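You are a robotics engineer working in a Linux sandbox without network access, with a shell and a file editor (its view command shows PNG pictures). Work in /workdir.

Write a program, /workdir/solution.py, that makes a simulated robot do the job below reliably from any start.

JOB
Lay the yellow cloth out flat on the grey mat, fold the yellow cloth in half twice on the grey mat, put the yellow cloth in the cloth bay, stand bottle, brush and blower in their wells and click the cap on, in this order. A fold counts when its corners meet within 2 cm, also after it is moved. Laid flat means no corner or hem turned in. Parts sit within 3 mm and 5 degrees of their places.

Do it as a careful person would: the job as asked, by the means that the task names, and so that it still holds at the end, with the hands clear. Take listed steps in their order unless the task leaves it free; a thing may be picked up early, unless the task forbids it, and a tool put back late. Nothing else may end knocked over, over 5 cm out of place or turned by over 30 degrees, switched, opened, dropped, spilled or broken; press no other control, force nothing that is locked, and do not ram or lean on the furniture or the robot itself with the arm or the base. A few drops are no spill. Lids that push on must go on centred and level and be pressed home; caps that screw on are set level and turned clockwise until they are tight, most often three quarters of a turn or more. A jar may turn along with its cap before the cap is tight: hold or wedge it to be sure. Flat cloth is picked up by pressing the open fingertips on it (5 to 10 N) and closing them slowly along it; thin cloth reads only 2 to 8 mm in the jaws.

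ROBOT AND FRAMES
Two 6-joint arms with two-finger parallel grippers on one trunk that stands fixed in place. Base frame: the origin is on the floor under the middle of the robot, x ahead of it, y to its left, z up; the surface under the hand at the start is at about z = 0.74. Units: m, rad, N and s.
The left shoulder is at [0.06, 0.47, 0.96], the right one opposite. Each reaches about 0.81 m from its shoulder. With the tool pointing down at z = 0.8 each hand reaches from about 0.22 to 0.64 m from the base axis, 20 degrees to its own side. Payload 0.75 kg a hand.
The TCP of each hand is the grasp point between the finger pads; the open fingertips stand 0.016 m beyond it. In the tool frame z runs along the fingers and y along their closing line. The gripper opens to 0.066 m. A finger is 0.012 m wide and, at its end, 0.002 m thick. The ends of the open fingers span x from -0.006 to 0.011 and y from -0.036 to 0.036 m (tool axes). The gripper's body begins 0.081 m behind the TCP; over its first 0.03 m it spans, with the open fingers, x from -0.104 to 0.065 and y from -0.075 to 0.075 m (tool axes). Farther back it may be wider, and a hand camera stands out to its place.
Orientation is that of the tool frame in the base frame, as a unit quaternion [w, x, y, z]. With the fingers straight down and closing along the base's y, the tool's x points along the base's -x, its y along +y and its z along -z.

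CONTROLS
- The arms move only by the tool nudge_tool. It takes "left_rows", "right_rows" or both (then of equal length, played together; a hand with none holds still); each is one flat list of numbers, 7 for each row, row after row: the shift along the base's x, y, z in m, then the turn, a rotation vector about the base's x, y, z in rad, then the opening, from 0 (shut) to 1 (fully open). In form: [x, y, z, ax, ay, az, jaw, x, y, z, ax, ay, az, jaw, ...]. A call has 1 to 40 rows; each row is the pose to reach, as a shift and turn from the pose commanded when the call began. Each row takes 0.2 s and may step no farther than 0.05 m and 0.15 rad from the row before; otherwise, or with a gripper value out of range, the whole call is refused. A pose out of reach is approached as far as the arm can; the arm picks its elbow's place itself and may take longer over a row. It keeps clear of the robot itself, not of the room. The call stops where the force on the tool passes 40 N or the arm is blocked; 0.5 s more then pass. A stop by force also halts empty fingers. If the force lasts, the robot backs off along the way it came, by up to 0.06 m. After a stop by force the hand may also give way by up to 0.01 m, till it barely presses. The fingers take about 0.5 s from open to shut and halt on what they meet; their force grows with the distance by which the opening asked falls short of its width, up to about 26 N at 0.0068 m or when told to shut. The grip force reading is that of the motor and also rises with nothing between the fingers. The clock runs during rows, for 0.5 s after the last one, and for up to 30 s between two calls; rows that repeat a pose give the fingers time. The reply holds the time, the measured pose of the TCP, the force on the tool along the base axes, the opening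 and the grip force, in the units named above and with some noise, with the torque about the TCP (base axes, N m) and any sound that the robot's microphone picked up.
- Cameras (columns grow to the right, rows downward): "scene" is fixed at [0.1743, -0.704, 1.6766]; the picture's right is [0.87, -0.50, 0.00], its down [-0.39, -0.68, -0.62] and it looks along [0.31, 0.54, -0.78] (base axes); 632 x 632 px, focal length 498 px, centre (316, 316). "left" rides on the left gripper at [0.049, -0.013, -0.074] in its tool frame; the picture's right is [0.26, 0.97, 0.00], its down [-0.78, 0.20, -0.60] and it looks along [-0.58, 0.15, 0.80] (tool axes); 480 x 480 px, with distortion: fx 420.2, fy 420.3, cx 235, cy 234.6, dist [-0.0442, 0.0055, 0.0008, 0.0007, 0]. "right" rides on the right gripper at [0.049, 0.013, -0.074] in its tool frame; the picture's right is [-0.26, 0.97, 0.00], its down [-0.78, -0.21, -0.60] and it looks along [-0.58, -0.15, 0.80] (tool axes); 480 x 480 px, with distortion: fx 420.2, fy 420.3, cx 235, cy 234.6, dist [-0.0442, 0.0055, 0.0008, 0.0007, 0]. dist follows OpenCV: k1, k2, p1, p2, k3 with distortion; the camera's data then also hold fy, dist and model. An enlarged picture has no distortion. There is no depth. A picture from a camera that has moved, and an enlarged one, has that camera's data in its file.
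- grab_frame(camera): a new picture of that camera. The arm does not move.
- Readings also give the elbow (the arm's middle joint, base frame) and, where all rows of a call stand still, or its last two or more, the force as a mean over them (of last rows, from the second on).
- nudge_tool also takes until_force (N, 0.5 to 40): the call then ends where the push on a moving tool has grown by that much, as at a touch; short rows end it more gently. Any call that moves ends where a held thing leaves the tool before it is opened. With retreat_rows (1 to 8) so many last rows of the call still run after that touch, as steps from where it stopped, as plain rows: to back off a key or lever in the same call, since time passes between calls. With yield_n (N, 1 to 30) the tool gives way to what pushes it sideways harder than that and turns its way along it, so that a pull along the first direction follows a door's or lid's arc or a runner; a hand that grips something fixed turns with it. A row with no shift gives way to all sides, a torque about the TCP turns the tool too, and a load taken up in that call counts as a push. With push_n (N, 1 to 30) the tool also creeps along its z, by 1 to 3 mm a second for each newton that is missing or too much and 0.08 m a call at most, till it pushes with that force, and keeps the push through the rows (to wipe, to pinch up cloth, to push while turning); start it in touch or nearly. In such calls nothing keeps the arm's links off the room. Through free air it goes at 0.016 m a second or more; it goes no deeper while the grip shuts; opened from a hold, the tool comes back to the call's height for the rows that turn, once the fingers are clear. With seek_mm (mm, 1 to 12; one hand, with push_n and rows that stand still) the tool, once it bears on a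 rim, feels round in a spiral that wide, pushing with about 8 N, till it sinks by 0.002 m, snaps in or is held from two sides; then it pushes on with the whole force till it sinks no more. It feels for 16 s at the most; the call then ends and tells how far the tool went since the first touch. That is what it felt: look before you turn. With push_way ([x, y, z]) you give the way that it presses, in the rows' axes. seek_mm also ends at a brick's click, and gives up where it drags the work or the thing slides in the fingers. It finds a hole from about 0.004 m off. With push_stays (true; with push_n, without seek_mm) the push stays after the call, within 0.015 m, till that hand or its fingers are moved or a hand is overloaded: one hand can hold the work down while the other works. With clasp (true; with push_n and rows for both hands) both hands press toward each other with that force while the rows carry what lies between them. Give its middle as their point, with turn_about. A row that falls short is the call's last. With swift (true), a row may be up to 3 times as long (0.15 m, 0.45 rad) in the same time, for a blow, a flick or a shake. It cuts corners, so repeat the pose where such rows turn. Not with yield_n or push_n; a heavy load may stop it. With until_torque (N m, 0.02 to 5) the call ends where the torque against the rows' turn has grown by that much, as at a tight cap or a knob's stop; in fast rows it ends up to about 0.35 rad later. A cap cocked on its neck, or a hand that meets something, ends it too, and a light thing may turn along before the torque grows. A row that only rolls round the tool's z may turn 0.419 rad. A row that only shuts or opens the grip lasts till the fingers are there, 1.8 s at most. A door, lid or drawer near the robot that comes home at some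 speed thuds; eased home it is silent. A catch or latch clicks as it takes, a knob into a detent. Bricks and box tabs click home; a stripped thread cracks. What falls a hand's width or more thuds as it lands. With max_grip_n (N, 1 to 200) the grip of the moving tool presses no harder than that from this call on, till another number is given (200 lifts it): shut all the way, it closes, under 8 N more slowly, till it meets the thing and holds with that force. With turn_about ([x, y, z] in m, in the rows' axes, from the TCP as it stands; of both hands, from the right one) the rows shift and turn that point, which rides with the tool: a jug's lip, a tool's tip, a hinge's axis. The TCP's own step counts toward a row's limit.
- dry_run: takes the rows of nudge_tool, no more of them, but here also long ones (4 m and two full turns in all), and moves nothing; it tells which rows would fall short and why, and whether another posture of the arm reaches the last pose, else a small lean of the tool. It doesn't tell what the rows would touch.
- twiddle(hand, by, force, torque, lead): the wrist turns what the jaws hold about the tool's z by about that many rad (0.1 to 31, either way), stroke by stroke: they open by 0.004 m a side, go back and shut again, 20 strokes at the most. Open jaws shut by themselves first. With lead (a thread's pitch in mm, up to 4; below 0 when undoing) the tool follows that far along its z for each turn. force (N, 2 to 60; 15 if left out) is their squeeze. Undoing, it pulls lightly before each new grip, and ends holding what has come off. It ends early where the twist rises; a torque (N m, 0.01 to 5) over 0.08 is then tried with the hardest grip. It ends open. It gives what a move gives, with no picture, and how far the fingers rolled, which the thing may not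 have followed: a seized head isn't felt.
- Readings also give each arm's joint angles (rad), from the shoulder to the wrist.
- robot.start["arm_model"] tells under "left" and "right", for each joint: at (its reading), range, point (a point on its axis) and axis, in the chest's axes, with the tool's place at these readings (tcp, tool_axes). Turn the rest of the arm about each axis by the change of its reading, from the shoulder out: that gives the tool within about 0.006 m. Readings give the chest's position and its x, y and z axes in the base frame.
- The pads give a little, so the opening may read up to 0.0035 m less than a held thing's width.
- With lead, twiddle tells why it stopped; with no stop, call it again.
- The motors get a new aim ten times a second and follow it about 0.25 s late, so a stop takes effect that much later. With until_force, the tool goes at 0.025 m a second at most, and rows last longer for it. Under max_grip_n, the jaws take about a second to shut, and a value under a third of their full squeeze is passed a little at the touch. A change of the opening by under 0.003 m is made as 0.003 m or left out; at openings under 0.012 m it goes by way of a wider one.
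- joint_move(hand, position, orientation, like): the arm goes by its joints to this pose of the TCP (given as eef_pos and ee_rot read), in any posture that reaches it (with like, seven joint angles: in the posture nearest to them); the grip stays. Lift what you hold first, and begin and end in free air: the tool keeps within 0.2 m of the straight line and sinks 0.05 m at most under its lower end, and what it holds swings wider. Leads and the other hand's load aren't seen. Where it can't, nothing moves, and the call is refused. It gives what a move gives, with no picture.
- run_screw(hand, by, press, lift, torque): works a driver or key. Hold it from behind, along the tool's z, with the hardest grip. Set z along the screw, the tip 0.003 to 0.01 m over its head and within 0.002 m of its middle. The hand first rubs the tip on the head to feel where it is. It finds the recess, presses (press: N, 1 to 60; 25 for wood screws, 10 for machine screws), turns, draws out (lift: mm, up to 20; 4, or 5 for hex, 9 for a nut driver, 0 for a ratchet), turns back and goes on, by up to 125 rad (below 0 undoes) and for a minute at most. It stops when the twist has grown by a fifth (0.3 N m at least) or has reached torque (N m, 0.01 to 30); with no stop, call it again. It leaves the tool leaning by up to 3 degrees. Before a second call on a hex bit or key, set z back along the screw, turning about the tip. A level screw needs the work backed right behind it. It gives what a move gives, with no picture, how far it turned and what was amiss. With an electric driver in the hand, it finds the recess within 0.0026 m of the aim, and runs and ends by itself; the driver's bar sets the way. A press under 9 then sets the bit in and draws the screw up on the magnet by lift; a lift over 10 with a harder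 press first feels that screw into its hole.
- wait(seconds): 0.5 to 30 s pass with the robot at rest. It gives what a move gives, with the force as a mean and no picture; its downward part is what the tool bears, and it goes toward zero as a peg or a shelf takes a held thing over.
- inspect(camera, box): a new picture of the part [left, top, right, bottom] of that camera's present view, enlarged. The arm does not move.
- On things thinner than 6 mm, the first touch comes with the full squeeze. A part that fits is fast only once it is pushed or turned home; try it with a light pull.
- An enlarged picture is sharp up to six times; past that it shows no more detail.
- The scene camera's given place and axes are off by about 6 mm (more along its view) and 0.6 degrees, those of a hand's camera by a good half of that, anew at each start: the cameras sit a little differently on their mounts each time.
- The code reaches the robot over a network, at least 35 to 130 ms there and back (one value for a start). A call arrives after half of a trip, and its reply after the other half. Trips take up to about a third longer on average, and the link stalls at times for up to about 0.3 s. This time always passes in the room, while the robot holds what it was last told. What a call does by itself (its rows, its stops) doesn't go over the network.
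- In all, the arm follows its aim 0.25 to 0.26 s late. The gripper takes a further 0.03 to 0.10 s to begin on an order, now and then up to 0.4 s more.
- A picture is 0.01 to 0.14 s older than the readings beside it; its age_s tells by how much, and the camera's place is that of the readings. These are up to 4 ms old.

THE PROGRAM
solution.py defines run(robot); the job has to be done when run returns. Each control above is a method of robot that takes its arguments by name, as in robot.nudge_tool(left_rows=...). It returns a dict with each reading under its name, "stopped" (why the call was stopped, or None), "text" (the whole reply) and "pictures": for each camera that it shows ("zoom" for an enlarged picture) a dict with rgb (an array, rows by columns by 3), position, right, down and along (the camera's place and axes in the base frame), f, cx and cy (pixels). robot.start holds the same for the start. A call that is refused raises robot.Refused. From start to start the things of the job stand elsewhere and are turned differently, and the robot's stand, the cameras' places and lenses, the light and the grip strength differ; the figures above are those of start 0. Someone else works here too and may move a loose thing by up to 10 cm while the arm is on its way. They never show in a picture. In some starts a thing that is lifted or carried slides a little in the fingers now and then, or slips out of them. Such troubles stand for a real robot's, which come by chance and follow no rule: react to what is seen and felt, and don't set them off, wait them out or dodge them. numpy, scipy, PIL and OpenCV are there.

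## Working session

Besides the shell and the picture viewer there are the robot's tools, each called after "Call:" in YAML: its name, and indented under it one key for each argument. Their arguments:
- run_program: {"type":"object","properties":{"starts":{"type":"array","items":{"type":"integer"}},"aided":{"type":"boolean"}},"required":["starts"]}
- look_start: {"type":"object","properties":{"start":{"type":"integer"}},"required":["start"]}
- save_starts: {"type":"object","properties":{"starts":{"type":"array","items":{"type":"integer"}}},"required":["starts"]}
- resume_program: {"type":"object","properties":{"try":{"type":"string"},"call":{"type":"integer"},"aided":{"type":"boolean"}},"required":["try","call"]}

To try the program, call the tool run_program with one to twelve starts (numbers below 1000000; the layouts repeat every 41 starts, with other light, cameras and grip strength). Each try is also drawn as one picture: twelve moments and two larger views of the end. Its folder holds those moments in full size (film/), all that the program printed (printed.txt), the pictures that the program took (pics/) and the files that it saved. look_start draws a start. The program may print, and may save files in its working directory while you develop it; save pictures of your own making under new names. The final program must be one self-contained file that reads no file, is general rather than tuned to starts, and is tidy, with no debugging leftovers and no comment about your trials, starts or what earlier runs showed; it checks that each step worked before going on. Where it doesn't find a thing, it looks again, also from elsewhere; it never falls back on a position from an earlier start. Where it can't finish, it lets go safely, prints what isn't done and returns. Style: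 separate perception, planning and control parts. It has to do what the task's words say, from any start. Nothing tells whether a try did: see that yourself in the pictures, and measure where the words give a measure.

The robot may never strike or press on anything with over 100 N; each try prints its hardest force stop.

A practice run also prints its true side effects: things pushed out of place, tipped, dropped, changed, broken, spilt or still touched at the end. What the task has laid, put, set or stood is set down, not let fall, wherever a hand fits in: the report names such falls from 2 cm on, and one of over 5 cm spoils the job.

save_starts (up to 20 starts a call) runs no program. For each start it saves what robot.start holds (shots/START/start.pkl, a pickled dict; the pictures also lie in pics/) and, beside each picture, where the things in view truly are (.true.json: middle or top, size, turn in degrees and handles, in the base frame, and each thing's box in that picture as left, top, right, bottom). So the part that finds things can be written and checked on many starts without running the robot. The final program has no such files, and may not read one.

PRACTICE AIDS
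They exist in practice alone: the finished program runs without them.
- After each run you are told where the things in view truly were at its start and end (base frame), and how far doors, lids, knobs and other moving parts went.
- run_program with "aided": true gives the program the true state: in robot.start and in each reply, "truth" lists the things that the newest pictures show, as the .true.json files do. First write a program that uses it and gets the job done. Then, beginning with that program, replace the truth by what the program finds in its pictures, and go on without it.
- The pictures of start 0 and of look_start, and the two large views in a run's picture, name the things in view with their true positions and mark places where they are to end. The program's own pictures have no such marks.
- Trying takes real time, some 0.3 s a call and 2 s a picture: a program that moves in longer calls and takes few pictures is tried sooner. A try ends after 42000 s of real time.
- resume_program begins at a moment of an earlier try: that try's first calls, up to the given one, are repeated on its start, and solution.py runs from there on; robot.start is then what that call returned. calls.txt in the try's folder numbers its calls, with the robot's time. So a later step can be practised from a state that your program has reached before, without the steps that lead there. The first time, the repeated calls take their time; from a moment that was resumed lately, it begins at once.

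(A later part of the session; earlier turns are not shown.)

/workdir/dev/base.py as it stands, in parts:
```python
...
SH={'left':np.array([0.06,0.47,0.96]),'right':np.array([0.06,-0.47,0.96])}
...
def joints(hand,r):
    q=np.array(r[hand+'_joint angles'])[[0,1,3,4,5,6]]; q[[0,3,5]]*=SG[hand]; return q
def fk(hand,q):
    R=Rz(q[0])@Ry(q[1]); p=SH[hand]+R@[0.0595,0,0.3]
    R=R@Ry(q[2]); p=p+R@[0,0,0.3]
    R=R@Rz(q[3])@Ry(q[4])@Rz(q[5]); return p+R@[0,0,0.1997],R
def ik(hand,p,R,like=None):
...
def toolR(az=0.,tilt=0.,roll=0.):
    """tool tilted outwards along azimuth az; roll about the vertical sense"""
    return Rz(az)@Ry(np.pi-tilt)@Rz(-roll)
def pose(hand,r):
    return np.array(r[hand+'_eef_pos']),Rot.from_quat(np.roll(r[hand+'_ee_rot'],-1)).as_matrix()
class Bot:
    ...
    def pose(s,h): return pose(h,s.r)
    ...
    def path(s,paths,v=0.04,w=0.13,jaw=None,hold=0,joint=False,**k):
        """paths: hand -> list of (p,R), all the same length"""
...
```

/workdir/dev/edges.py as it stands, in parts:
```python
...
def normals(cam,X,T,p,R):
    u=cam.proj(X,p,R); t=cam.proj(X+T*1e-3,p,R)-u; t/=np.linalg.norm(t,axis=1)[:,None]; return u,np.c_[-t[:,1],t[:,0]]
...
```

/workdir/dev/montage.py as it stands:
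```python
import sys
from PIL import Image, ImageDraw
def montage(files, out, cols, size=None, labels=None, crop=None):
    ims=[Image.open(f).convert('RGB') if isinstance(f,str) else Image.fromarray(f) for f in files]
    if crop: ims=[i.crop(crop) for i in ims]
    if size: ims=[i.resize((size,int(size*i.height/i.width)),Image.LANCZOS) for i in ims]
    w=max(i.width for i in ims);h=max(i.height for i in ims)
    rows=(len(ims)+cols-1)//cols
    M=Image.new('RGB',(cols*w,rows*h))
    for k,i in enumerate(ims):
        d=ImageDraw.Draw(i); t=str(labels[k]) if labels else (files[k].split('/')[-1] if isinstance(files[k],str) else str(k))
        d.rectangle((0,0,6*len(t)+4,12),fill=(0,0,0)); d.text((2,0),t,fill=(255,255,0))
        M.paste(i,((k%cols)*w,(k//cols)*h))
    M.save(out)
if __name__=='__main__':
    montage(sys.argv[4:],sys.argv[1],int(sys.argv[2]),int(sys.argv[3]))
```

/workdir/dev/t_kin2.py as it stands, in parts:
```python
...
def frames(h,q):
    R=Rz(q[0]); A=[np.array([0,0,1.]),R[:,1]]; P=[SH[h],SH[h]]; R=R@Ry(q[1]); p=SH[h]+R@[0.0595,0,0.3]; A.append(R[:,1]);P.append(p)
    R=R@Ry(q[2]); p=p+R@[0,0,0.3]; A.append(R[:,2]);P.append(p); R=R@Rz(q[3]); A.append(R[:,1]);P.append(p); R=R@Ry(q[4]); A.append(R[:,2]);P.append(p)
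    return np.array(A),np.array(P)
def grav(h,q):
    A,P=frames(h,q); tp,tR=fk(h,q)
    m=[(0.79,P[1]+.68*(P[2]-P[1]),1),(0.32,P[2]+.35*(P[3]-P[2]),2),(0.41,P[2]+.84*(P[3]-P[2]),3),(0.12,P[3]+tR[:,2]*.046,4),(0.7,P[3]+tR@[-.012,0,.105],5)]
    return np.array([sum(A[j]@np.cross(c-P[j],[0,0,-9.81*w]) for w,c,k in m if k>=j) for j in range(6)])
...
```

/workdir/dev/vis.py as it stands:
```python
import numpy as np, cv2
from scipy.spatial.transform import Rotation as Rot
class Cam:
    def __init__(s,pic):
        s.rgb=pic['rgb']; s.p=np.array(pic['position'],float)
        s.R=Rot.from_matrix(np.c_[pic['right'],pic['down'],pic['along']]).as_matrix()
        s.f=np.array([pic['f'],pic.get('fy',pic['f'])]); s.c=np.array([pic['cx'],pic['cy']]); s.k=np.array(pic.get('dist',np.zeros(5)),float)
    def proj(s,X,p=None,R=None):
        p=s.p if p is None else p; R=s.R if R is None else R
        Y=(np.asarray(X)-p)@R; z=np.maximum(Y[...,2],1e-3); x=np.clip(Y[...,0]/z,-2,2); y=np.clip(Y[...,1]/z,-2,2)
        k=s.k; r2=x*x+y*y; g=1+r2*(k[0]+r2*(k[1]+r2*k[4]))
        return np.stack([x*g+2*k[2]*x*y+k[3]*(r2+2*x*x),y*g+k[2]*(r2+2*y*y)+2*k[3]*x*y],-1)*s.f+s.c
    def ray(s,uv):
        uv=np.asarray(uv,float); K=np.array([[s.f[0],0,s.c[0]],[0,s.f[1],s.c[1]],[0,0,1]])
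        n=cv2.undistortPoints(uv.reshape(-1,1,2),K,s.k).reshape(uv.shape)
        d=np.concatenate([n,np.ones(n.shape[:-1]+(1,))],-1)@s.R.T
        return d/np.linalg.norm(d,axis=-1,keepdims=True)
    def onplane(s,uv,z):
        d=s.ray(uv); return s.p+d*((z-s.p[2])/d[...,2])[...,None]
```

```bash
cd /workdir; python3 - <<'EOF'
import sys,glob; sys.path.insert(0,'dev')
from base import *
for k,d in enumerate(sorted(glob.glob('runs/006*'))):
    rec=pickle.load(open(d+'/rec.pkl','rb')); print(d)
    for i,(tag,cmd,r) in enumerate(rec):
        if k==1 and tag in('st',) and i%4: continue
        p,R=pose('right',r); q=ik('right',p,R,cmd)
        print('%5s'%tag,r['clock'],((cmd-q)*1000).round(0),((p-fk('right',cmd)[0])*1000).round(1),round(p[2],4),r['right_wrist_force'])
EOF
```

```text
runs/006_start2
   jm 1.6 [ -3.  -5. -11.   1. -10.  -3.] [-5.7  0.8 -5.6] 0.8744 [-15.0, -0.8, 0.6]
   st 2.3 [  0.  -4. -13.   7.   2.   5.] [-3.2 -2.  -5.5] 0.8738 [-8.7, -1.4, 2.3]
   st 3.0 [  3.  -5. -12.  -2.   6.   3.] [-2.6 -1.4 -6. ] 0.8726 [-12.9, -0.9, -0.2]
   st 3.8 [  4.  -6. -12.   2.   4.   7.] [-2.7 -2.7 -6.4] 0.8716 [-14.9, -1.7, -0.2]
   st 4.5 [  4.  -5. -10.   1.   1.   4.] [-2.9 -2.6 -5.6] 0.8717 [-16.6, -1.4, -0.3]
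   st 5.3 [  3.  -3. -12.   7.   7.   6.] [-2.  -2.9 -5.2] 0.8715 [-5.6, -1.5, 1.0]
   st 6.0 [ 1. -6. -9.  8.  3.  0.] [-2.2 -2.3 -5.6] 0.8704 [-11.7, -1.3, 0.7]
   st 6.9 [ 1. -8. -8.  7.  2.  3.] [-2.2 -2.  -6.4] 0.869 [-6.5, -0.5, 2.4]
   st 7.7 [  3. -11.  -4.   3.  -1.  -0.] [-2.1 -2.4 -7. ] 0.8678 [-15.6, -2.4, -0.9]
   st 8.4 [ 0. -9. -5.  9.  2.  0.] [-1.7 -2.  -6.5] 0.8677 [2.6, -0.5, 3.2]
   st 9.2 [ -3. -12.  -4.   3.  -2.  -6.] [-2.8  0.6 -7.3] 0.8675 [-1.1, -0.2, 2.2]
   st 9.9 [ -3. -16.  -1.  -1.  -9.  -1.] [-3.5  1.3 -8.1] 0.8673 [-7.1, -0.5, 1.4]
   st 10.7 [ -4. -18.   0.   0.  -6.  -7.] [-2.9  1.6 -9.1] 0.8669 [1.3, 0.1, 2.1]
   st 11.4 [ -0. -23.   3.  -5.  -6.   2.] [ -2.4   0.9 -11. ] 0.8657 [8.6, 1.4, 2.0]
   st 12.2 [ -2. -25.   4.  -5.  -9.  -4.] [ -3.2   1.5 -11.9] 0.8654 [-2.8, 0.1, -0.9]
   st 12.9 [ -3. -28.   6.   0.  -9.  -4.] [ -2.8   1.3 -12.7] 0.8653 [4.3, 2.4, 0.2]
   st 13.6 [ -3. -31.   3.  -1.  -3.  -1.] [ -2.8   1.3 -15.2] 0.8634 [10.6, 1.7, 1.2]
   st 14.4 [ -3. -33.  -1.  -2.   0.  -5.] [ -3.3   1.5 -17.4] 0.8619 [9.8, 0.5, -0.2]
   st 15.1 [ -4. -37.   2.  -4.  -5.  -1.] [ -3.9   2.4 -18.7] 0.8613 [6.6, 1.1, -1.0]
   st 15.9 [ -4. -38.  -2.  -1.  -1.  -6.] [ -4.2   1.8 -20.2] 0.8605 [14.5, 1.6, -0.2]
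   st 16.6 [ -5. -41.   3.   1.  -6.  -6.] [ -4.3   1.9 -20.7] 0.8607 [15.7, 2.6, 0.0]
   st 17.4 [ -3. -42.  -3.  -2.  -1.   2.] [ -5.    1.4 -23.2] 0.859 [12.7, 2.1, -2.4]
   st 18.1 [  1. -46.  -3.  -8.  -4.   2.] [ -5.7   0.7 -24.7] 0.8582 [17.7, 2.4, -1.2]
   st 18.9 [  1. -47.  -6.  -5.  -0.   4.] [ -5.9   0.3 -26. ] 0.8576 [18.8, 1.3, -1.9]
   st 19.6 [  2. -48.  -3.  -7.  -3.  -1.] [ -5.9   0.  -26.3] 0.8581 [17.4, 2.1, -2.4]
   st 20.4 [  1. -48.  -5.  -7.  -4.   1.] [ -6.4   0.5 -26.3] 0.8589 [15.0, 2.7, -3.2]
   st 21.1 [  3. -44.  -8.  -1.   1.   5.] [ -5.8  -2.2 -25.3] 0.8591 [16.5, 0.5, -2.3]
   st 21.8 [  3. -41.  -9.   5.   2.  -1.] [ -5.8  -2.8 -24.2] 0.8594 [6.6, 0.3, -3.9]
   st 22.6 [  5. -37. -10.  -1.   0.   5.] [ -5.8  -3.  -22.1] 0.8608 [-5.0, -0.8, -4.6]
   st 23.3 [  4. -34. -12.   4.   6.   1.] [ -5.1  -3.4 -21.3] 0.8609 [3.1, -0.3, -3.1]
   st 24.1 [  3. -31. -13.   6.   3.   6.] [ -5.5  -3.2 -19.6] 0.8618 [-5.7, -1.1, -4.1]
   st 24.8 [  2. -28. -11.   7.   4.  -1.] [ -4.5  -2.9 -17.4] 0.8633 [-1.6, 0.2, -2.2]
   st 25.6 [  2. -26. -11.   3.   2.   5.] [ -4.7  -2.  -16.3] 0.8637 [-8.1, -1.0, -2.2]
   st 26.3 [  0. -22.  -3.   6.  -3.   1.] [ -3.2  -1.7 -12.1] 0.8672 [-11.8, -1.9, -2.4]
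   st 27.1 [  2. -18.  -6.   4.  -1.   0.] [ -3.4  -2.  -11.3] 0.8673 [-6.0, -1.2, -1.0]
   st 27.9 [  2. -16.  -7.   3.  -0.   5.] [ -3.3  -1.9 -10.3] 0.8677 [-12.9, -2.1, -2.3]
  big 28.7 [  2. -11.  -4.   4.  -0.   4.] [-1.9 -2.1 -6.9] 0.8651 [-13.3, -2.0, 0.1]
 wait 30.3 [  2. -11.  -4.   4.   0.   4.] [-1.9 -1.9 -7.1] 0.8649 [-7.7, -1.0, 0.7]
  big 31.1 [ -3. -43.  13.  -2.  -9.  -6.] [ -2.3   1.6 -18.4] 0.8596 [13.9, 1.6, 0.0]
 wait 32.6 [ -3. -41.   2.   2.   2.  -4.] [ -3.    1.  -20.8] 0.8572 [13.9, 1.4, -0.5]
  big 33.4 [ -1. -14.  -0.   9.   4.   3.] [-0.3 -1.4 -7.3] 0.8647 [-17.4, -1.5, -0.6]
 wait 34.9 [ -1. -18.   5.   2.  -3.   2.] [-1.1  0.1 -8. ] 0.864 [-14.9, -1.1, -0.2]
  big 35.7 [ -3. -47.   4.  -5.  -4.  -6.] [ -4.3   2.1 -23.1] 0.8549 [17.6, 2.4, -1.3]
 wait 37.2 [ -4. -46.   0.   1.  -1.  -6.] [ -4.7   1.2 -24.1] 0.8539 [16.1, 1.9, -2.1]
   jm 38.7 [  5. -48.   2.  -4.  -2.   6.] [ -4.1  -5.9 -22.5] 0.7975 [12.0, 9.9, -5.4]
 down 39.6 [ 1. -3.  2. -1. -7. -2.] [-0.7 -0.9 -1. ] 0.789 [1.6, 1.7, 2.9]
 down 40.5 [ 1. -4.  4. -1. -8. -3.] [-0.6 -0.7 -1. ] 0.784 [2.2, 1.1, 4.2]
 down 41.5 [ 1. -5.  2. -1. -5. -2.] [-0.6 -1.  -2. ] 0.778 [2.3, 0.7, 4.2]
 down 42.4 [ 1. -4.  2. -1. -7. -0.] [-0.6 -1.1 -1.3] 0.7737 [1.4, 0.6, 4.5]
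 down 43.4 [ 1. -2.  1. -1. -7. -0.] [-0.9 -1.1 -0.9] 0.7691 [2.0, 0.9, 4.5]
 down 44.3 [ 2. -5.  1. -3. -7.  1.] [-1.5 -1.7 -2.4] 0.7626 [-0.9, -1.2, 3.9]
 down 45.3 [ 1. -7.  2. -2. -9. -0.] [-1.8 -1.8 -2.9] 0.7571 [-2.2, -1.4, 3.9]
 down 46.2 [  2.   2.   1.  -2. -13.   4.] [-0.9 -1.6  1.3] 0.7563 [-3.3, -2.1, 11.6]
 down 47.1 [  2.  11.   3.  -2. -25.  12.] [-0.6 -1.3  6.2] 0.7562 [-8.8, -7.2, 19.1]
 down 48.1 [  2.  24.  -0.  -3. -29.  21.] [-0.5 -0.9 11.6] 0.7566 [-7.3, -8.1, 25.2]
 down 49.0 [  1.  35.  -1.  -2. -37.  31.] [-0.2 -0.6 16.5] 0.7565 [-10.3, -9.7, 33.3]
 down 50.1 [  2.  46.  -3.  -4. -46.  42.] [-0.3 -0.4 21.6] 0.7566 [1.7, 0.5, 4.9]
 down 51.0 [  1.  58.  -6.  -3. -53.  42.] [-0.3 -0.3 26.4] 0.7564 [-1.6, -2.5, 9.1]
 down 52.0 [  2.  69.  -7.  -6. -62.  51.] [-0.1 -0.1 31.4] 0.7564 [-4.2, -3.9, 15.5]
   up 52.9 [  2.  46.  -4.  -6. -43.  51.] [-0.2 -0.1 21.4] 0.7564 [2.1, 1.3, 5.6]
   up 53.9 [  1.  26.  -3.  -4. -36.  34.] [-2.3 -2.1 11.6] 0.7566 [6.5, 6.1, -5.7]
   up 54.8 [  1.  16.  -2.  -5. -36.  34.] [-3.7 -3.   7.4] 0.7624 [6.1, 5.4, -6.5]
   up 55.8 [  2.  14.  -2.  -5. -40.  35.] [-4.5 -4.2  6.2] 0.7712 [0.7, 1.4, -7.4]
   up 56.7 [  1.  10.   1.  -4. -42.  34.] [-4.5 -4.1  5.2] 0.7802 [0.0, -0.5, -7.2]
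   up 57.6 [  1.  10.   2.  -4. -43.  33.] [-4.6 -4.   5.5] 0.7905 [0.0, -0.7, -7.3]
until 59.3 [  2.  11.   2.  -5. -11.  34.] [0.3 0.2 5.6] 0.7906 [-2.0, -1.3, -0.5]
 push 61.5 [  2. -21.  -2.  -5.  41.  35.] [  2.9   2.5 -10.3] 0.7747 [1.0, 1.2, 3.5]
   up 62.8 [   1.  161.  139.   -2. -329.   32.] [ -0.4  -0.5 115.5] 0.9005 [-0.2, 1.1, -5.7]
runs/006_start24
   jm 1.5 [ -5.  -4. -15.   5.  -5. -10.] [-5.8  1.2 -6.3] 0.8737 [-16.1, -1.2, -0.1]
   st 4.6 [  2.  -7. -10.   5.  -2.  -1.] [-3.6 -2.3 -6.6] 0.8707 [-17.0, -2.3, -1.1]
   st 7.7 [  3.  -6. -13.   1.   4.   3.] [-3.  -2.4 -6.6] 0.8682 [-19.5, -2.5, -0.3]
   st 10.9 [ -4. -13.  -4.   2.  -3.  -7.] [-2.9  1.  -7.7] 0.8683 [-1.5, 0.5, 1.3]
   st 14.0 [  0. -25.  -7.  -5.   4.  -3.] [ -3.4   0.6 -14.7] 0.8639 [12.4, 2.0, 1.6]
   st 17.1 [ -1. -38.   1.  -1.  -2.  -4.] [ -3.4   0.3 -19.3] 0.8621 [15.9, 2.6, 0.2]
   st 20.1 [ -2. -46.  -2.  -3.  -3.   0.] [ -5.3   1.1 -24.5] 0.8599 [14.4, 2.3, -1.5]
   st 23.3 [  4. -39.  -9.   1.   7.   6.] [ -4.3  -2.4 -22.8] 0.8601 [7.0, 0.7, -4.0]
   st 26.5 [  2. -26. -12.   7.  -0.  -0.] [ -5.5  -2.7 -17. ] 0.863 [-10.1, -1.6, -2.2]
  big 29.6 [  3.  -2. -18.  10.   6.   0.] [-3.5 -4.  -6.2] 0.8658 [-18.6, -2.0, -1.5]
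 wait 31.2 [  3.  -4. -16.   8.   4.   0.] [-3.5 -3.5 -6.4] 0.8656 [-16.0, -2.4, -1.1]
  big 31.9 [ -2. -32.  11.  -4. -13.  -3.] [ -2.7   1.4 -13.6] 0.8644 [12.1, 1.0, 1.9]
 wait 33.5 [ -1. -32.   9.  -2. -12.  -3.] [ -2.9   0.8 -13.9] 0.8641 [10.5, 1.0, 1.3]
  big 34.5 [  3.  -5. -11.   4.   2.   3.] [-3.  -2.8 -6. ] 0.866 [-17.8, -2.9, -1.3]
 wait 36.0 [ 1. -6. -9.  4.  0. -0.] [-2.8 -1.9 -5.8] 0.8662 [-16.4, -2.9, -1.0]
  big 37.0 [ -1. -35.  12.  -4. -12.   0.] [ -2.3   0.8 -14.7] 0.8633 [13.8, 2.0, 0.4]
 wait 38.6 [ -0. -34.   8.   0.  -9.   2.] [ -2.6  -0.3 -15.3] 0.8627 [11.8, 1.9, 1.1]
   jm 40.0 [  3. -50.   8.  -1. -10.  -0.] [ -3.9  -5.4 -21.6] 0.7984 [11.8, 11.7, -4.9]
 down 41.0 [ 3. -4.  6. -4. -9.  1.] [ 0.3 -1.  -0.5] 0.7895 [3.0, 1.5, 4.8]
 down 42.0 [ 3. -4.  3. -4. -6.  1.] [ 0.  -1.4 -1.5] 0.7835 [3.5, 2.7, 3.8]
 down 43.0 [ 3. -3.  2. -3. -4.  3.] [ 0.1 -1.3 -1.1] 0.7789 [2.5, 1.8, 4.5]
 down 44.0 [ 3. -3.  1. -3. -4.  2.] [-0.  -1.3 -1.1] 0.7739 [1.3, 1.2, 4.0]
 down 44.9 [ 2. -5.  3. -1. -7.  1.] [-0.2 -1.3 -1.5] 0.7685 [3.4, 2.5, 3.9]
 down 45.9 [ 3. -3. -0. -3. -3.  3.] [-0.2 -1.5 -1.4] 0.7636 [1.7, 1.9, 3.3]
 down 46.9 [ 3. -3.  1. -3. -3.  2.] [-0.2 -1.3 -1.5] 0.7585 [2.5, 1.5, 3.4]
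 down 48.0 [  2.   5.   1.  -1. -13.  -3.] [-0.7 -1.5  2.3] 0.7573 [-1.9, -1.7, 12.5]
 down 49.0 [  3.  15.   1.  -4. -23.  -5.] [-0.4 -1.4  7.2] 0.7572 [-6.2, -5.7, 17.1]
 down 49.9 [  3.  25.  -1.   0. -29. -14.] [ 0.3 -1.5 12. ] 0.757 [-10.6, -9.7, 25.4]
 down 50.9 [  3.  35.   1.   0. -40. -25.] [ 0.7 -1.3 17. ] 0.757 [-12.1, -10.3, 34.9]
 down 51.9 [  3.  46.  -2.   0. -49. -29.] [ 0.6 -1.5 21.9] 0.7569 [-5.0, -2.9, 2.0]
 down 52.9 [  3.  57.  -2.   0. -60. -29.] [ 0.7 -1.3 27.1] 0.7571 [-4.4, -2.3, 5.3]
 down 53.8 [  3.  68.  -3.   0. -70. -34.] [ 0.7 -1.1 32.2] 0.7572 [-8.1, -5.8, 11.2]
   up 54.9 [  3.  45.   1.  -1. -53. -28.] [ 0.6 -1.3 22.1] 0.7571 [-4.5, -3.6, 0.7]
   up 55.9 [  3.  25.   2.  -2. -51. -25.] [-2.5 -4.  12.3] 0.7573 [-1.3, -0.3, -5.2]
   up 56.8 [  3.  15.   3.  -0. -50. -26.] [-3.6 -4.9  7.8] 0.7628 [2.7, 3.1, -6.3]
   up 57.8 [  3.   9.   4.  -2. -54. -25.] [-4.6 -5.9  5.8] 0.7708 [-1.4, -0.7, -7.3]
   up 58.8 [  3.   6.  11.  -0. -60. -26.] [-4.1 -5.7  5.9] 0.7809 [-1.5, -1.5, -7.4]
   up 59.7 [  4.   6.  11.  -2. -58. -24.] [-3.7 -5.5  6. ] 0.791 [-0.9, -1.6, -6.6]
until 61.6 [  4.   4.  12.  -2.  -8. -25.] [3.4 1.1 4.6] 0.7896 [5.8, 5.3, -2.4]
 push 63.8 [  4. -27.   8.  -2.  26. -25.] [  3.4   1.1 -11.2] 0.7738 [-2.3, -1.6, 4.1]
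   up 65.2 [   3.  149.  159.   -1. -342.  -26.] [  2.3   0.1 115.5] 0.9005 [-1.2, -0.9, -6.1]
```

```bash
cd /workdir; python3 - <<'EOF'
import sys,glob; sys.path.insert(0,'dev')
from base import *
import t_kin2
from t_kin2 import grav,frames
d='runs/006_start2'
rec=pickle.load(open(d+'/rec.pkl','rb'))
for i,(tag,cmd,r) in enumerate(rec[:52]):
    if i%2 and tag=='st': continue
    q=joints('right',r); p,R=pose('right',r); A,P=frames('right',q); J=np.vstack([np.cross(A,p-P).T,A.T])
    print('%5s'%tag,((cmd-q)*1000).round(0),(J.T@np.r_[r['right_wrist_force'],r['right_torque']]).round(2),grav('right',q).round(1))
# nominal mounts
for h in ['left','right']:
    X=[];Q=[]
    for run in [2,3,24]:
        for l in pickle.load(open(f'runs/005_start{run}/log.pkl','rb'))[3:]:
            if l['cam']==h:
                p,R=pose(h,l['read']); c=l['pic']; X.append(R.T@(c['position']-p)); Q.append(R.T@np.c_[c['right'],c['down'],c['along']])
    print(h,np.mean(X,0).round(5),np.std(X,0),np.mean(Q,0).T.round(5))
EOF
```

```text
   jm [ -2.  -4. -12.   0. -10.  -1.] [ 0.36  1.25  4.35  0.05  3.28 -0.01] [ 0.   8.5  3.7 -0.   0.1  0. ]
   st [  3.  -5. -13.   0.   6.   3.] [ 0.26  0.96  3.44  0.01  2.3  -0.04] [ 0.   8.5  3.7 -0.   0.1  0. ]
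   st [ 3. -6. -8.  1. -2.  4.] [ 0.31  1.35  4.51 -0.06  3.05 -0.06] [ 0.   8.5  3.7 -0.   0.1  0. ]
   st [ 2. -7. -9.  8.  2.  2.] [ 0.13  0.57  3.   -0.1   2.22 -0.06] [ 0.   8.5  3.7 -0.   0.   0. ]
   st [  3. -11.  -3.   3.  -2.  -0.] [-0.09  1.63  4.41 -0.24  2.85 -0.07] [ 0.   8.6  3.6 -0.   0.   0. ]
   st [ -2. -13.  -3.   3.  -2.  -5.] [ 0.01 -1.08 -0.34 -0.04  0.21 -0.03] [ 0.   8.6  3.6 -0.   0.   0. ]
   st [ -3. -19.   3.   1.  -9.  -6.] [-0.06 -0.91 -0.65  0.08  0.06  0.03] [ 0.   8.6  3.6 -0.   0.   0. ]
   st [ -2. -25.   4.  -6. -10.  -3.] [0.21 0.67 0.98 0.14 0.49 0.02] [ 0.   8.6  3.6 -0.   0.   0. ]
   st [ -3. -31.   3.   0.  -3.   1.] [ 0.26 -1.39 -3.13  0.15 -1.86  0.02] [ 0.   8.6  3.6 -0.   0.   0. ]
   st [ -3. -35.   0.  -3.  -5.  -1.] [ 0.19 -0.02 -1.53  0.18 -1.22  0.03] [ 0.   8.5  3.6 -0.   0.1  0. ]
   st [ -4. -41.   3.   0.  -8.  -6.] [ 0.54 -1.28 -4.29  0.26 -2.87  0.07] [ 0.   8.5  3.6  0.   0.1 -0. ]
   st [ -0. -47.   0.  -8.  -8.   2.] [ 0.45 -0.95 -4.62  0.24 -3.32  0.07] [ 0.   8.5  3.6  0.   0.1 -0. ]
   st [  1. -46.  -6.  -5.  -2.  -2.] [ 0.41 -0.21 -4.14  0.22 -3.18  0.08] [ 0.   8.5  3.6  0.   0.1 -0. ]
   st [  3. -43.  -8.  -1.   1.   5.] [-0.27 -0.28 -4.   -0.12 -3.12 -0.01] [ 0.   8.5  3.6  0.   0.1 -0. ]
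   st [  5. -37. -11.  -1.   1.   7.] [-0.24  2.62  2.5  -0.08  0.72  0.02] [ 0.   8.5  3.6  0.   0.1 -0. ]
   st [  3. -31. -13.   5.   4.   7.] [-0.26  2.43  2.57 -0.18  0.87 -0.06] [ 0.   8.5  3.6  0.   0.1 -0. ]
   st [  2. -25. -12.   2.   4.   8.] [-0.08  1.64  2.69 -0.13  1.33 -0.05] [ 0.   8.5  3.6  0.   0.1 -0. ]
   st [  3. -19.  -6.   3.  -0.   1.] [-0.27  1.02  1.96 -0.23  1.15 -0.03] [ 0.   8.5  3.7 -0.   0.1  0. ]
  big [  2. -12.  -2.   5.  -0.   4.] [ 0.09  1.01  3.53 -0.2   2.46 -0.02] [ 0.   8.6  3.6 -0.   0.   0. ]
 wait [  2. -12.  -2.   3.  -2.   4.] [ 0.24  0.24  1.85 -0.12  1.42 -0.11] [ 0.   8.6  3.6 -0.   0.   0. ]
  big [ -3. -42.  12.  -1.  -9.  -7.] [-0.07 -1.13 -3.73  0.11 -2.51  0.07] [ 0.   8.6  3.6 -0.   0.   0. ]
 wait [ -3. -40.   2.   1.   1.  -3.] [-0.17 -0.94 -3.66  0.1  -2.56  0.07] [ 0.   8.6  3.6 -0.   0.   0. ]
  big [ -1. -14.   0.   8.   3.   4.] [ 0.71  1.7   4.79  0.02  3.19 -0.04] [ 0.   8.6  3.6 -0.   0.   0. ]
 wait [ -1. -19.   6.   1.  -5.   1.] [ 0.72  1.27  3.97  0.03  2.7  -0.03] [ 0.   8.6  3.6 -0.   0.   0. ]
  big [ -3. -47.   7.  -5.  -8.  -3.] [ 0.16 -0.97 -4.57  0.22 -3.34  0.01] [ 0.   8.6  3.6 -0.   0.   0. ]
 wait [ -3. -47.   2.  -1.  -2.  -3.] [-0.02 -0.37 -3.88  0.14 -3.    0.04] [ 0.   8.6  3.6 -0.   0.   0. ]
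   jm [  4. -50.   2.  -2.  -6.   4.] [-0.24  0.28 -4.06 -0.12 -2.9  -0.01] [0.  8.  3.2 0.  0.  0. ]
 down [  3.  -4.   3.  -2. -10.   1.] [ 0.07 -1.53 -1.31  0.1  -0.2   0.03] [0.  8.  3.2 0.  0.1 0. ]
 down [ 3. -3.  2. -2. -9.  1.] [-0.32 -2.16 -1.64 -0.03 -0.2   0.01] [0.  8.  3.2 0.  0.1 0. ]
 down [ 1. -5.  3. -2. -6.  1.] [-0.52 -2.17 -1.59 -0.1  -0.19  0.04] [0.  8.  3.1 0.  0.1 0. ]
 down [ 1. -4.  2. -2. -8.  1.] [-0.24 -2.15 -1.35 -0.    0.    0.01] [0.  8.  3.1 0.  0.1 0. ]
 down [ 1. -3.  3. -2. -9.  1.] [-0.34 -2.33 -1.64 -0.04 -0.18  0.03] [0.  8.  3.1 0.  0.1 0. ]
 down [ 1. -5.  2. -2. -9.  1.] [-0.14 -1.36 -0.14 -0.02  0.53  0.  ] [0.  8.  3.1 0.  0.1 0. ]
 down [ 1. -7.  2. -2. -9.  1.] [ 0.16 -1.07  0.35  0.14  0.8   0.04] [0.  8.1 3.  0.  0.1 0. ]
left [ 0.0484 -0.0128 -0.0733] [0.0005 0.0003 0.0002] [[ 0.256   0.9667  0.0004]
 [-0.7755  0.2056 -0.5969]
 [-0.5772  0.1524  0.8023]]
right [ 0.0483  0.0126 -0.0736] [0.0009 0.0009 0.0003] [[-0.256   0.9667  0.0002]
 [-0.7758 -0.2053 -0.5967]
 [-0.5767 -0.1529  0.8025]]
```

```bash
cd /workdir; cat > dev/t_fing.py <<'EOF'
import os; os.environ['OMP_NUM_THREADS']='1'
import sys,pickle,numpy as np,cv2; sys.path.insert(0,'dev')
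from edges import *
from base import *
from montage import montage
MR={'left':np.array([[0.256,0.9667,0.0003],[-0.7756,0.2055,-0.5968],[-0.577,0.1527,0.8024]]).T}
MR['right']=np.diag([1,-1,1])@MR['left']@np.diag([-1,1,1])
MR={h:Rot.from_matrix(M).as_matrix() for h,M in MR.items()}
MP={'left':np.array([.0487,-.0129,-.0737]),'right':np.array([.0487,.0129,-.0737])}
# vertices on the +y finger: root of inner edge, tip A, tip B, tip C, root of outer edge
V0=np.array([[-.012,.033,-.045],[-.006,.033,.016],[.006,.033,.016],[.006,.036,.016],[.016,.052,-.03]])
def verts(g):
    V=V0.copy(); V[0,0]+=g[0]; V[0,1]+=g[1]; V[1,0]+=g[2]; V[2:4,0]+=g[3]; V[3,1]+=g[4]; V[4,0]+=g[5]; V[4,1]+=g[6]; V[1:4,2]+=g[7]; V[:,1]+=g[8]; return V
def pts(V):
    X=[];T=[]
    for s in (1,-1):
        for k,(a,b,n) in enumerate([(0,1,24),(1,2,8),(3,4,20)]):
            t=np.linspace(.15,.85,n)[:,None] if k==1 else np.linspace(.05,.95,n)[:,None]
            X.append((V[a]+t*(V[b]-V[a]))*[1,s,1]); T.append(np.tile((V[b]-V[a])*[1,s,1]*s,(n,1)))
    return np.vstack(X),np.vstack(T)
D=[]
for i in list(range(46))+[82,83,1000,2001]:
    s=pickle.load(open(f'shots/{i}/start.pkl','rb'))
    for h in MR: D.append(dict(h=h,c=Cam(s['pictures'][h]),x=np.zeros(6),i=i))
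def cp(d,x): return MP[d['h']]+x[:3],MR[d['h']]@Rot.from_rotvec(x[3:]).as_matrix()
g=np.zeros(9); PRI=np.r_[[.002]*3,[.0035]*3]
for rad in [30,20,12,8,4,3,3]:
    X,T=pts(verts(g))
    for d in D:
        c=d['c']; u,n=normals(c,X,T,*cp(d,d['x'])); G=cv2.GaussianBlur(c.rgb.astype(np.float32).mean(2),(0,0),.8)
        o=np.arange(-rad-2,rad+2.1,.5); P=(u[:,None]+o[None,:,None]*n[:,None]).astype(np.float32)
        V=cv2.remap(G,P[...,0],P[...,1],cv2.INTER_LINEAR,borderMode=cv2.BORDER_CONSTANT,borderValue=np.nan)
        sg=1 if 'sg' not in globals() else sg
        S=np.nan_to_num((V[:,4:]-V[:,:-4]))*(np.nan_to_num(V[:,:-4],nan=255)<75); k=np.clip(S.argmax(1),2,S.shape[1]-3); j=np.arange(len(k))
        a,b,cc=S[j,k-2],S[j,k],S[j,k+2]; d['ok']=(b>15)&(a>0)&(cc>0)
        d['m']=u+n*(o[2:-2][k]+np.clip((a-cc)/(2*(a-2*b+cc)-1e-9),-1,1))[:,None]; d['n']=n
    for it in range(5):
        PG=np.r_[[.01]*7,.0005,.0005]; H=np.diag(1/PG**2); bb=-H@g; st=[]
        X=pts(verts(g))[0]; XG=[pts(verts(g+1e-5*e))[0] for e in np.eye(9)]
        for d in D:
            f=lambda X,x:((d['c'].proj(X,*cp(d,x))-d['m'])*d['n']).sum(1)
            r=f(X,d['x']); Jp=np.stack([(f(X,d['x']+1e-5*e)-r)/1e-5 for e in np.eye(6)],1); Jg=np.stack([(f(x,d['x'])-r)/1e-5 for x in XG],1)
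            sc=max(.5,rad/6); w=d['ok']/(1+(r/sc)**2)/sc**2/4; d['r']=r
            A=Jp.T@(w[:,None]*Jp)+np.diag(1/PRI**2); C=Jp.T@(w[:,None]*Jg); bp=-Jp.T@(w*r)-d['x']/PRI**2; Ai=np.linalg.inv(A); d['sd']=np.sqrt(np.diag(Ai))
            H+=Jg.T@(w[:,None]*Jg)-C.T@Ai@C; bb+=-Jg.T@(w*r)-C.T@Ai@bp; st.append((Ai,C,bp))
        dg=np.linalg.solve(H,bb); g+=dg
        for d,(Ai,C,bp) in zip(D,st): d['x']+=Ai@(bp-C@dg)
    print(rad,np.median(np.abs(np.concatenate([d['r'][d['ok']] for d in D]))),np.mean([d['ok'].sum() for d in D]))
print(verts(g).round(5)); Xs=np.array([d['x'] for d in D]); print('mean',Xs.mean(0)*1000,'sd',Xs.std(0)*1000,D[0]['sd']*1000)
for d in D:
    if d['i'] in (2,3,24): print(d['i'],d['h'],(d['x'][:3]*1000).round(1),np.degrees(d['x'][3:]).round(2))
ims=[]
for d in D[:6]:
    im=d['c'].rgb.copy()
    for u,ok,r in zip(d['c'].proj(X,*cp(d,d['x'])),d['ok'],d['r']): cv2.circle(im,tuple(np.round(u).astype(int)),1,(0,255,0) if ok and abs(r)<1 else (255,0,0),-1)
    ims.append(im)
montage(ims,'dev/m1.png',3,400)
EOF
python3 dev/t_fing.py
```

```text
30 8.66065633071657 1.82
20 3.4521307822871212 1.44
12 2.0389979061955104 1.1
8 0.6764132443567596 1.07
4 0.26554397613462943 0.78
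3 0.07895074243498645 0.73
3 0.03826339796422695 0.69
[[-0.0149  0.0359 -0.045 ]
 [-0.0047  0.0328  0.0161]
 [-0.005   0.0328  0.0161]
 [-0.005   0.0376  0.0161]
 [ 0.0311  0.0484 -0.03  ]]
mean [-0.001   0.0036 -0.0219 -0.0087  0.0018 -0.0068] sd [0.1772 0.5936 0.276  0.1052 0.2013 0.0372] [2.  2.  2.  3.5 3.5 3.5]
2 left [0. 0. 0.] [0. 0. 0.]
2 right [0. 0. 0.] [0. 0. 0.]
3 left [ 0.8 -0.1  0.5] [ 0.02  0.   -0.01]
3 right [-0.  -2.8 -1.3] [-0.03 -0.06 -0.01]
24 left [0. 0. 0.] [0. 0. 0.]
24 right [0. 0. 0.] [0. 0. 0.]
```

View /workdir/dev/m1.png

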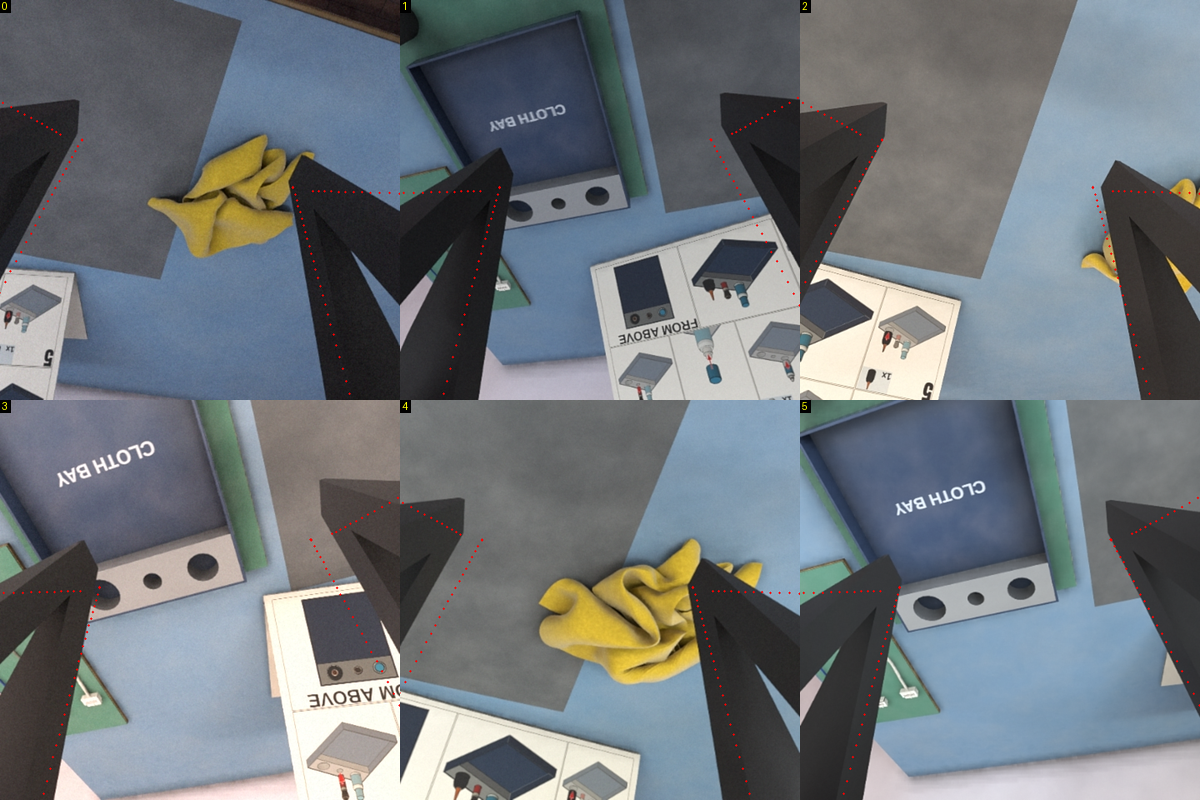

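```bash
cd /workdir; sed -i 's/(V\[b\]-V\[a\])\*\[1,s,1\]\*s,/(V[a]-V[b])*[1,s,1]*s,/' dev/t_fing.py; python3 dev/t_fing.py
```

```text
30 1.0778840501939746 27.88
20 0.589341679083361 27.65
12 0.3044891850969455 27.58
8 0.1990809338139449 27.12
4 0.1153649450178832 27.08
3 0.09544954546102725 26.37
3 0.09207410635037408 26.41
[[-0.0214  0.0381 -0.045 ]
 [-0.0004  0.0324  0.0152]
 [ 0.0093  0.0324  0.0152]
 [ 0.0093  0.0345  0.0152]
 [ 0.0186  0.0536 -0.03  ]]
mean [-0.0008 -0.0178  0.1197  0.0244  0.1409 -0.0694] sd [2.3156 1.8278 2.1255 0.7296 1.0467 1.7462] [0.1974 0.3019 0.2378 2.835  2.7783 1.3291]
2 left [ 1.9  3.  -0.4] [ 0.01  0.06 -0.01]
2 right [ 1.9 -1.8 -0. ] [ 0.02 -0.04  0.01]
3 left [-1.8  1.3  3. ] [ 0.05 -0.02 -0.01]
3 right [-2.3  1.1  1.6] [-0.03  0.11  0.15]
24 left [1.2 2.6 4. ] [ 0.01  0.05 -0.07]
24 right [-0.3 -1.7  4.2] [ 0.07 -0.04  0.23]
```

View /workdir/dev/m1.png

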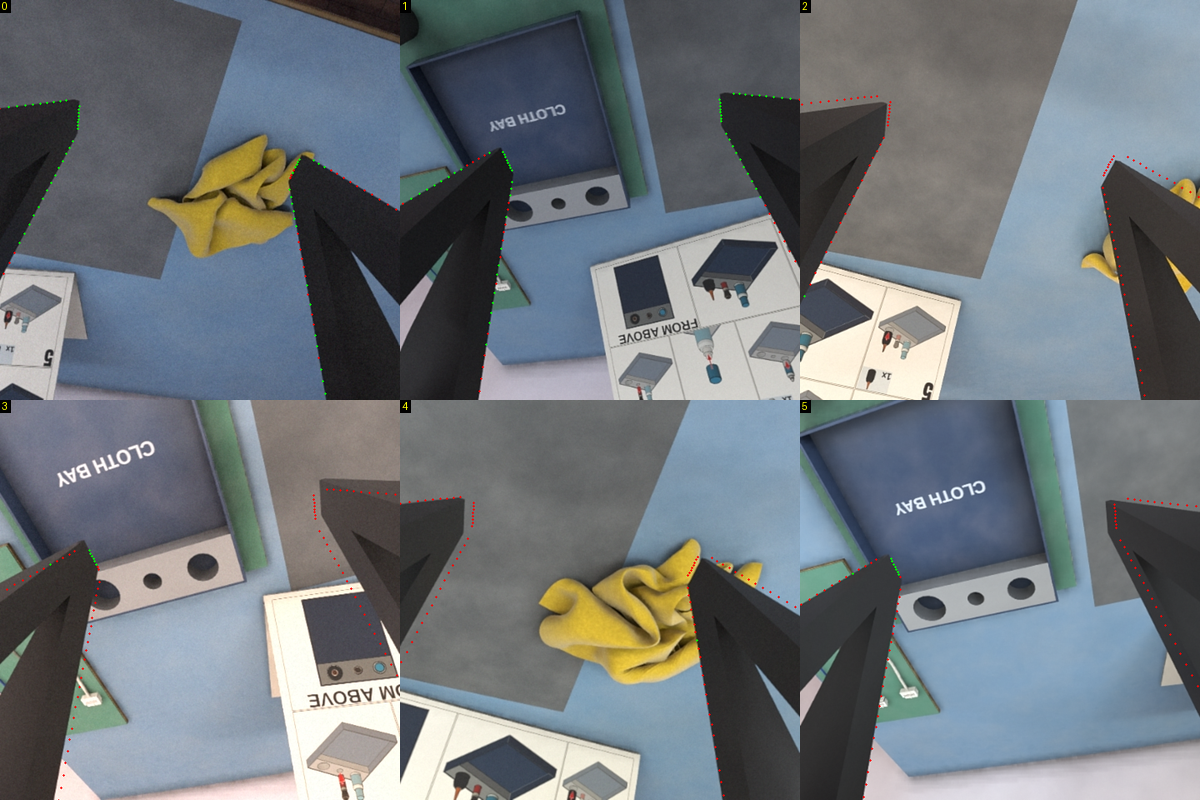

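```bash
cd /workdir; python3 - <<'EOF'
s=open('dev/t_fing.py').read()
s=s.replace("S=np.nan_to_num((V[:,4:]-V[:,:-4]))*(np.nan_to_num(V[:,:-4],nan=255)<75); k=np.clip(S.argmax(1),2,S.shape[1]-3)","S=np.nan_to_num((V[:,4:]-V[:,:-4])); k=np.clip((S/(np.nan_to_num(V[:,:-4],nan=255)+10)**2).argmax(1),4,S.shape[1]-5); k=k-2+np.stack([S[np.arange(len(k)),k+i] for i in range(-2,3)],1).argmax(1)").replace("(b>15)","(b>8)")
s=s.replace("g=np.zeros(9)","g=np.array([-.009,.004,.005,.003,-.001,.003,.002,0,0])").replace("[30,20,12,8,4,3,3]","[30,30,20,12,8,4,3,3]")
open('dev/t_fing.py','w').write(s)
EOF
python3 dev/t_fing.py
```

```text
30 0.8756756020464018 77.39
30 0.8672959745238327 78.02
20 0.481690747551037 78.79
12 0.25124471037698703 76.96
8 0.17245787972635032 76.25
4 0.10774711383482835 75.77
3 0.0872993393210465 75.48
3 0.08681557182353083 75.42
[[-0.0214  0.0379 -0.045 ]
 [-0.0005  0.0323  0.0148]
 [ 0.0091  0.0323  0.0148]
 [ 0.0091  0.0347  0.0148]
 [ 0.0183  0.0533 -0.03  ]]
mean [-0.0006  0.0181  0.1926 -0.0124  0.493  -0.2083] sd [3.1451 1.9136 3.2847 1.6304 2.125  3.1282] [0.1789 0.2582 0.207  2.6043 2.4245 1.0123]
2 left [0.7 4.3 4.3] [-0.01  0.01 -0.33]
2 right [ 3.4 -0.1 -3.3] [-0.13 -0.04 -0.03]
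3 left [-2.3  1.3  2.8] [0.17 0.02 0.02]
3 right [-2.5  0.9  1.4] [-0.09  0.2   0.18]
24 left [0.9 2.7 3.9] [-0.02  0.03 -0.08]
24 right [-0.6 -1.8  4.1] [ 0.08 -0.03  0.22]
```

```bash
cd /workdir; cat > dev/t_sag.py <<'EOF'
import sys,re; sys.path.insert(0,'dev')
from base import *
from t_kin2 import grav
D={h:[] for h in SH}
for run in [2,3,24]:
    L=pickle.load(open(f'runs/005_start{run}/log.pkl','rb'))
    txt=open(f'runs/005_start{run}/printed.txt').read().split('\n')
    park={'left':(np.array([0.25,0.62,1.1]),toolR(0.67)),'right':(np.array([0.25,-0.7,1.1]),toolR(-0.8))}
    for h in SH:
        p,R=pose(h,L[0]['read']); cp,cR=p+[0.0005,0,0.002],toolR()
        cp=cp+park[h][0]-p; cR=park[h][1]@R.T@cR
        LL=[l for l in L[3:] if l['cam']==h]; prev=L[2]['read'] if h=='right' else [l for l in L[3:] if l['cam']=='right'][-1]['read']
        Q=[np.array(list(map(float,re.search(r'\[(.*?)\]',t).group(1).split()))) for t in txt if t.startswith(h+' ')]
        for l,qt in zip(LL,Q):
            p,R=pose(h,prev); tp,tR=fk(h,qt); cp=cp+tp-p; cR=tR@R.T@cR
            q=joints(h,l['read']); qc=ik(h,cp,cR,q); dq=q-joints(h,prev); prev=l['read']
            if qc is not None: D[h].append(np.r_[qc-q,dq,grav(h,q),q,run])
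for h in SH:
    A=np.array(D[h])
    for j in range(6):
        m=abs(A[:,6+j])>.06; d=np.sign(A[m,6+j]); g=A[m,12+j]; y=A[m,j]
        X=np.c_[d,g,d*abs(g),np.ones(m.sum())]; c=np.linalg.lstsq(X,y,rcond=None)[0]
        print(h,j,m.sum(),'dir,g,dir|g|,1:',(c*1000).round(2),'res %.1f of %.1f'%((y-X@c).std()*1000,y.std()*1000),'g range',g.min().round(1),g.max().round(1))
EOF
python3 dev/t_sag.py
```

```text
left 0 64 dir,g,dir|g|,1: [ 1.25  0.    0.   -2.57] res 2.8 of 3.0 g range 0.0 0.0
left 1 57 dir,g,dir|g|,1: [-5.79 -2.99  3.61  0.88] res 10.5 of 20.8 g range 3.8 9.4
left 2 70 dir,g,dir|g|,1: [-102.18  -40.71   29.04  168.3 ] res 19.6 of 21.5 g range 3.4 3.9
left 3 42 dir,g,dir|g|,1: [  0.56 112.19 100.94   5.41] res 4.2 of 4.3 g range -0.2 0.2
left 4 66 dir,g,dir|g|,1: [  0.36   8.11  50.28 -24.46] res 13.6 of 14.5 g range -0.1 0.3
left 5 64 dir,g,dir|g|,1: [   2.11 -226.66   44.97   -3.99] res 4.3 of 5.2 g range -0.0 0.0
right 0 102 dir,g,dir|g|,1: [ 1.4   0.    0.   -0.76] res 5.6 of 5.8 g range 0.0 0.0
right 1 95 dir,g,dir|g|,1: [10.49 -3.57  1.32  5.13] res 4.4 of 14.1 g range -0.2 9.0
right 2 96 dir,g,dir|g|,1: [-10.2   -3.01   4.51  15.78] res 6.3 of 8.9 g range 3.4 4.0
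right 3 79 dir,g,dir|g|,1: [ 2.73 25.76 13.72 -0.83] res 5.6 of 6.6 g range -0.3 0.3
right 4 98 dir,g,dir|g|,1: [  5.71   6.79  -1.41 -12.77] res 6.2 of 8.0 g range -0.3 0.4
right 5 103 dir,g,dir|g|,1: [   1.93 -102.85   -2.15    1.4 ] res 6.6 of 6.9 g range -0.0 0.0
```

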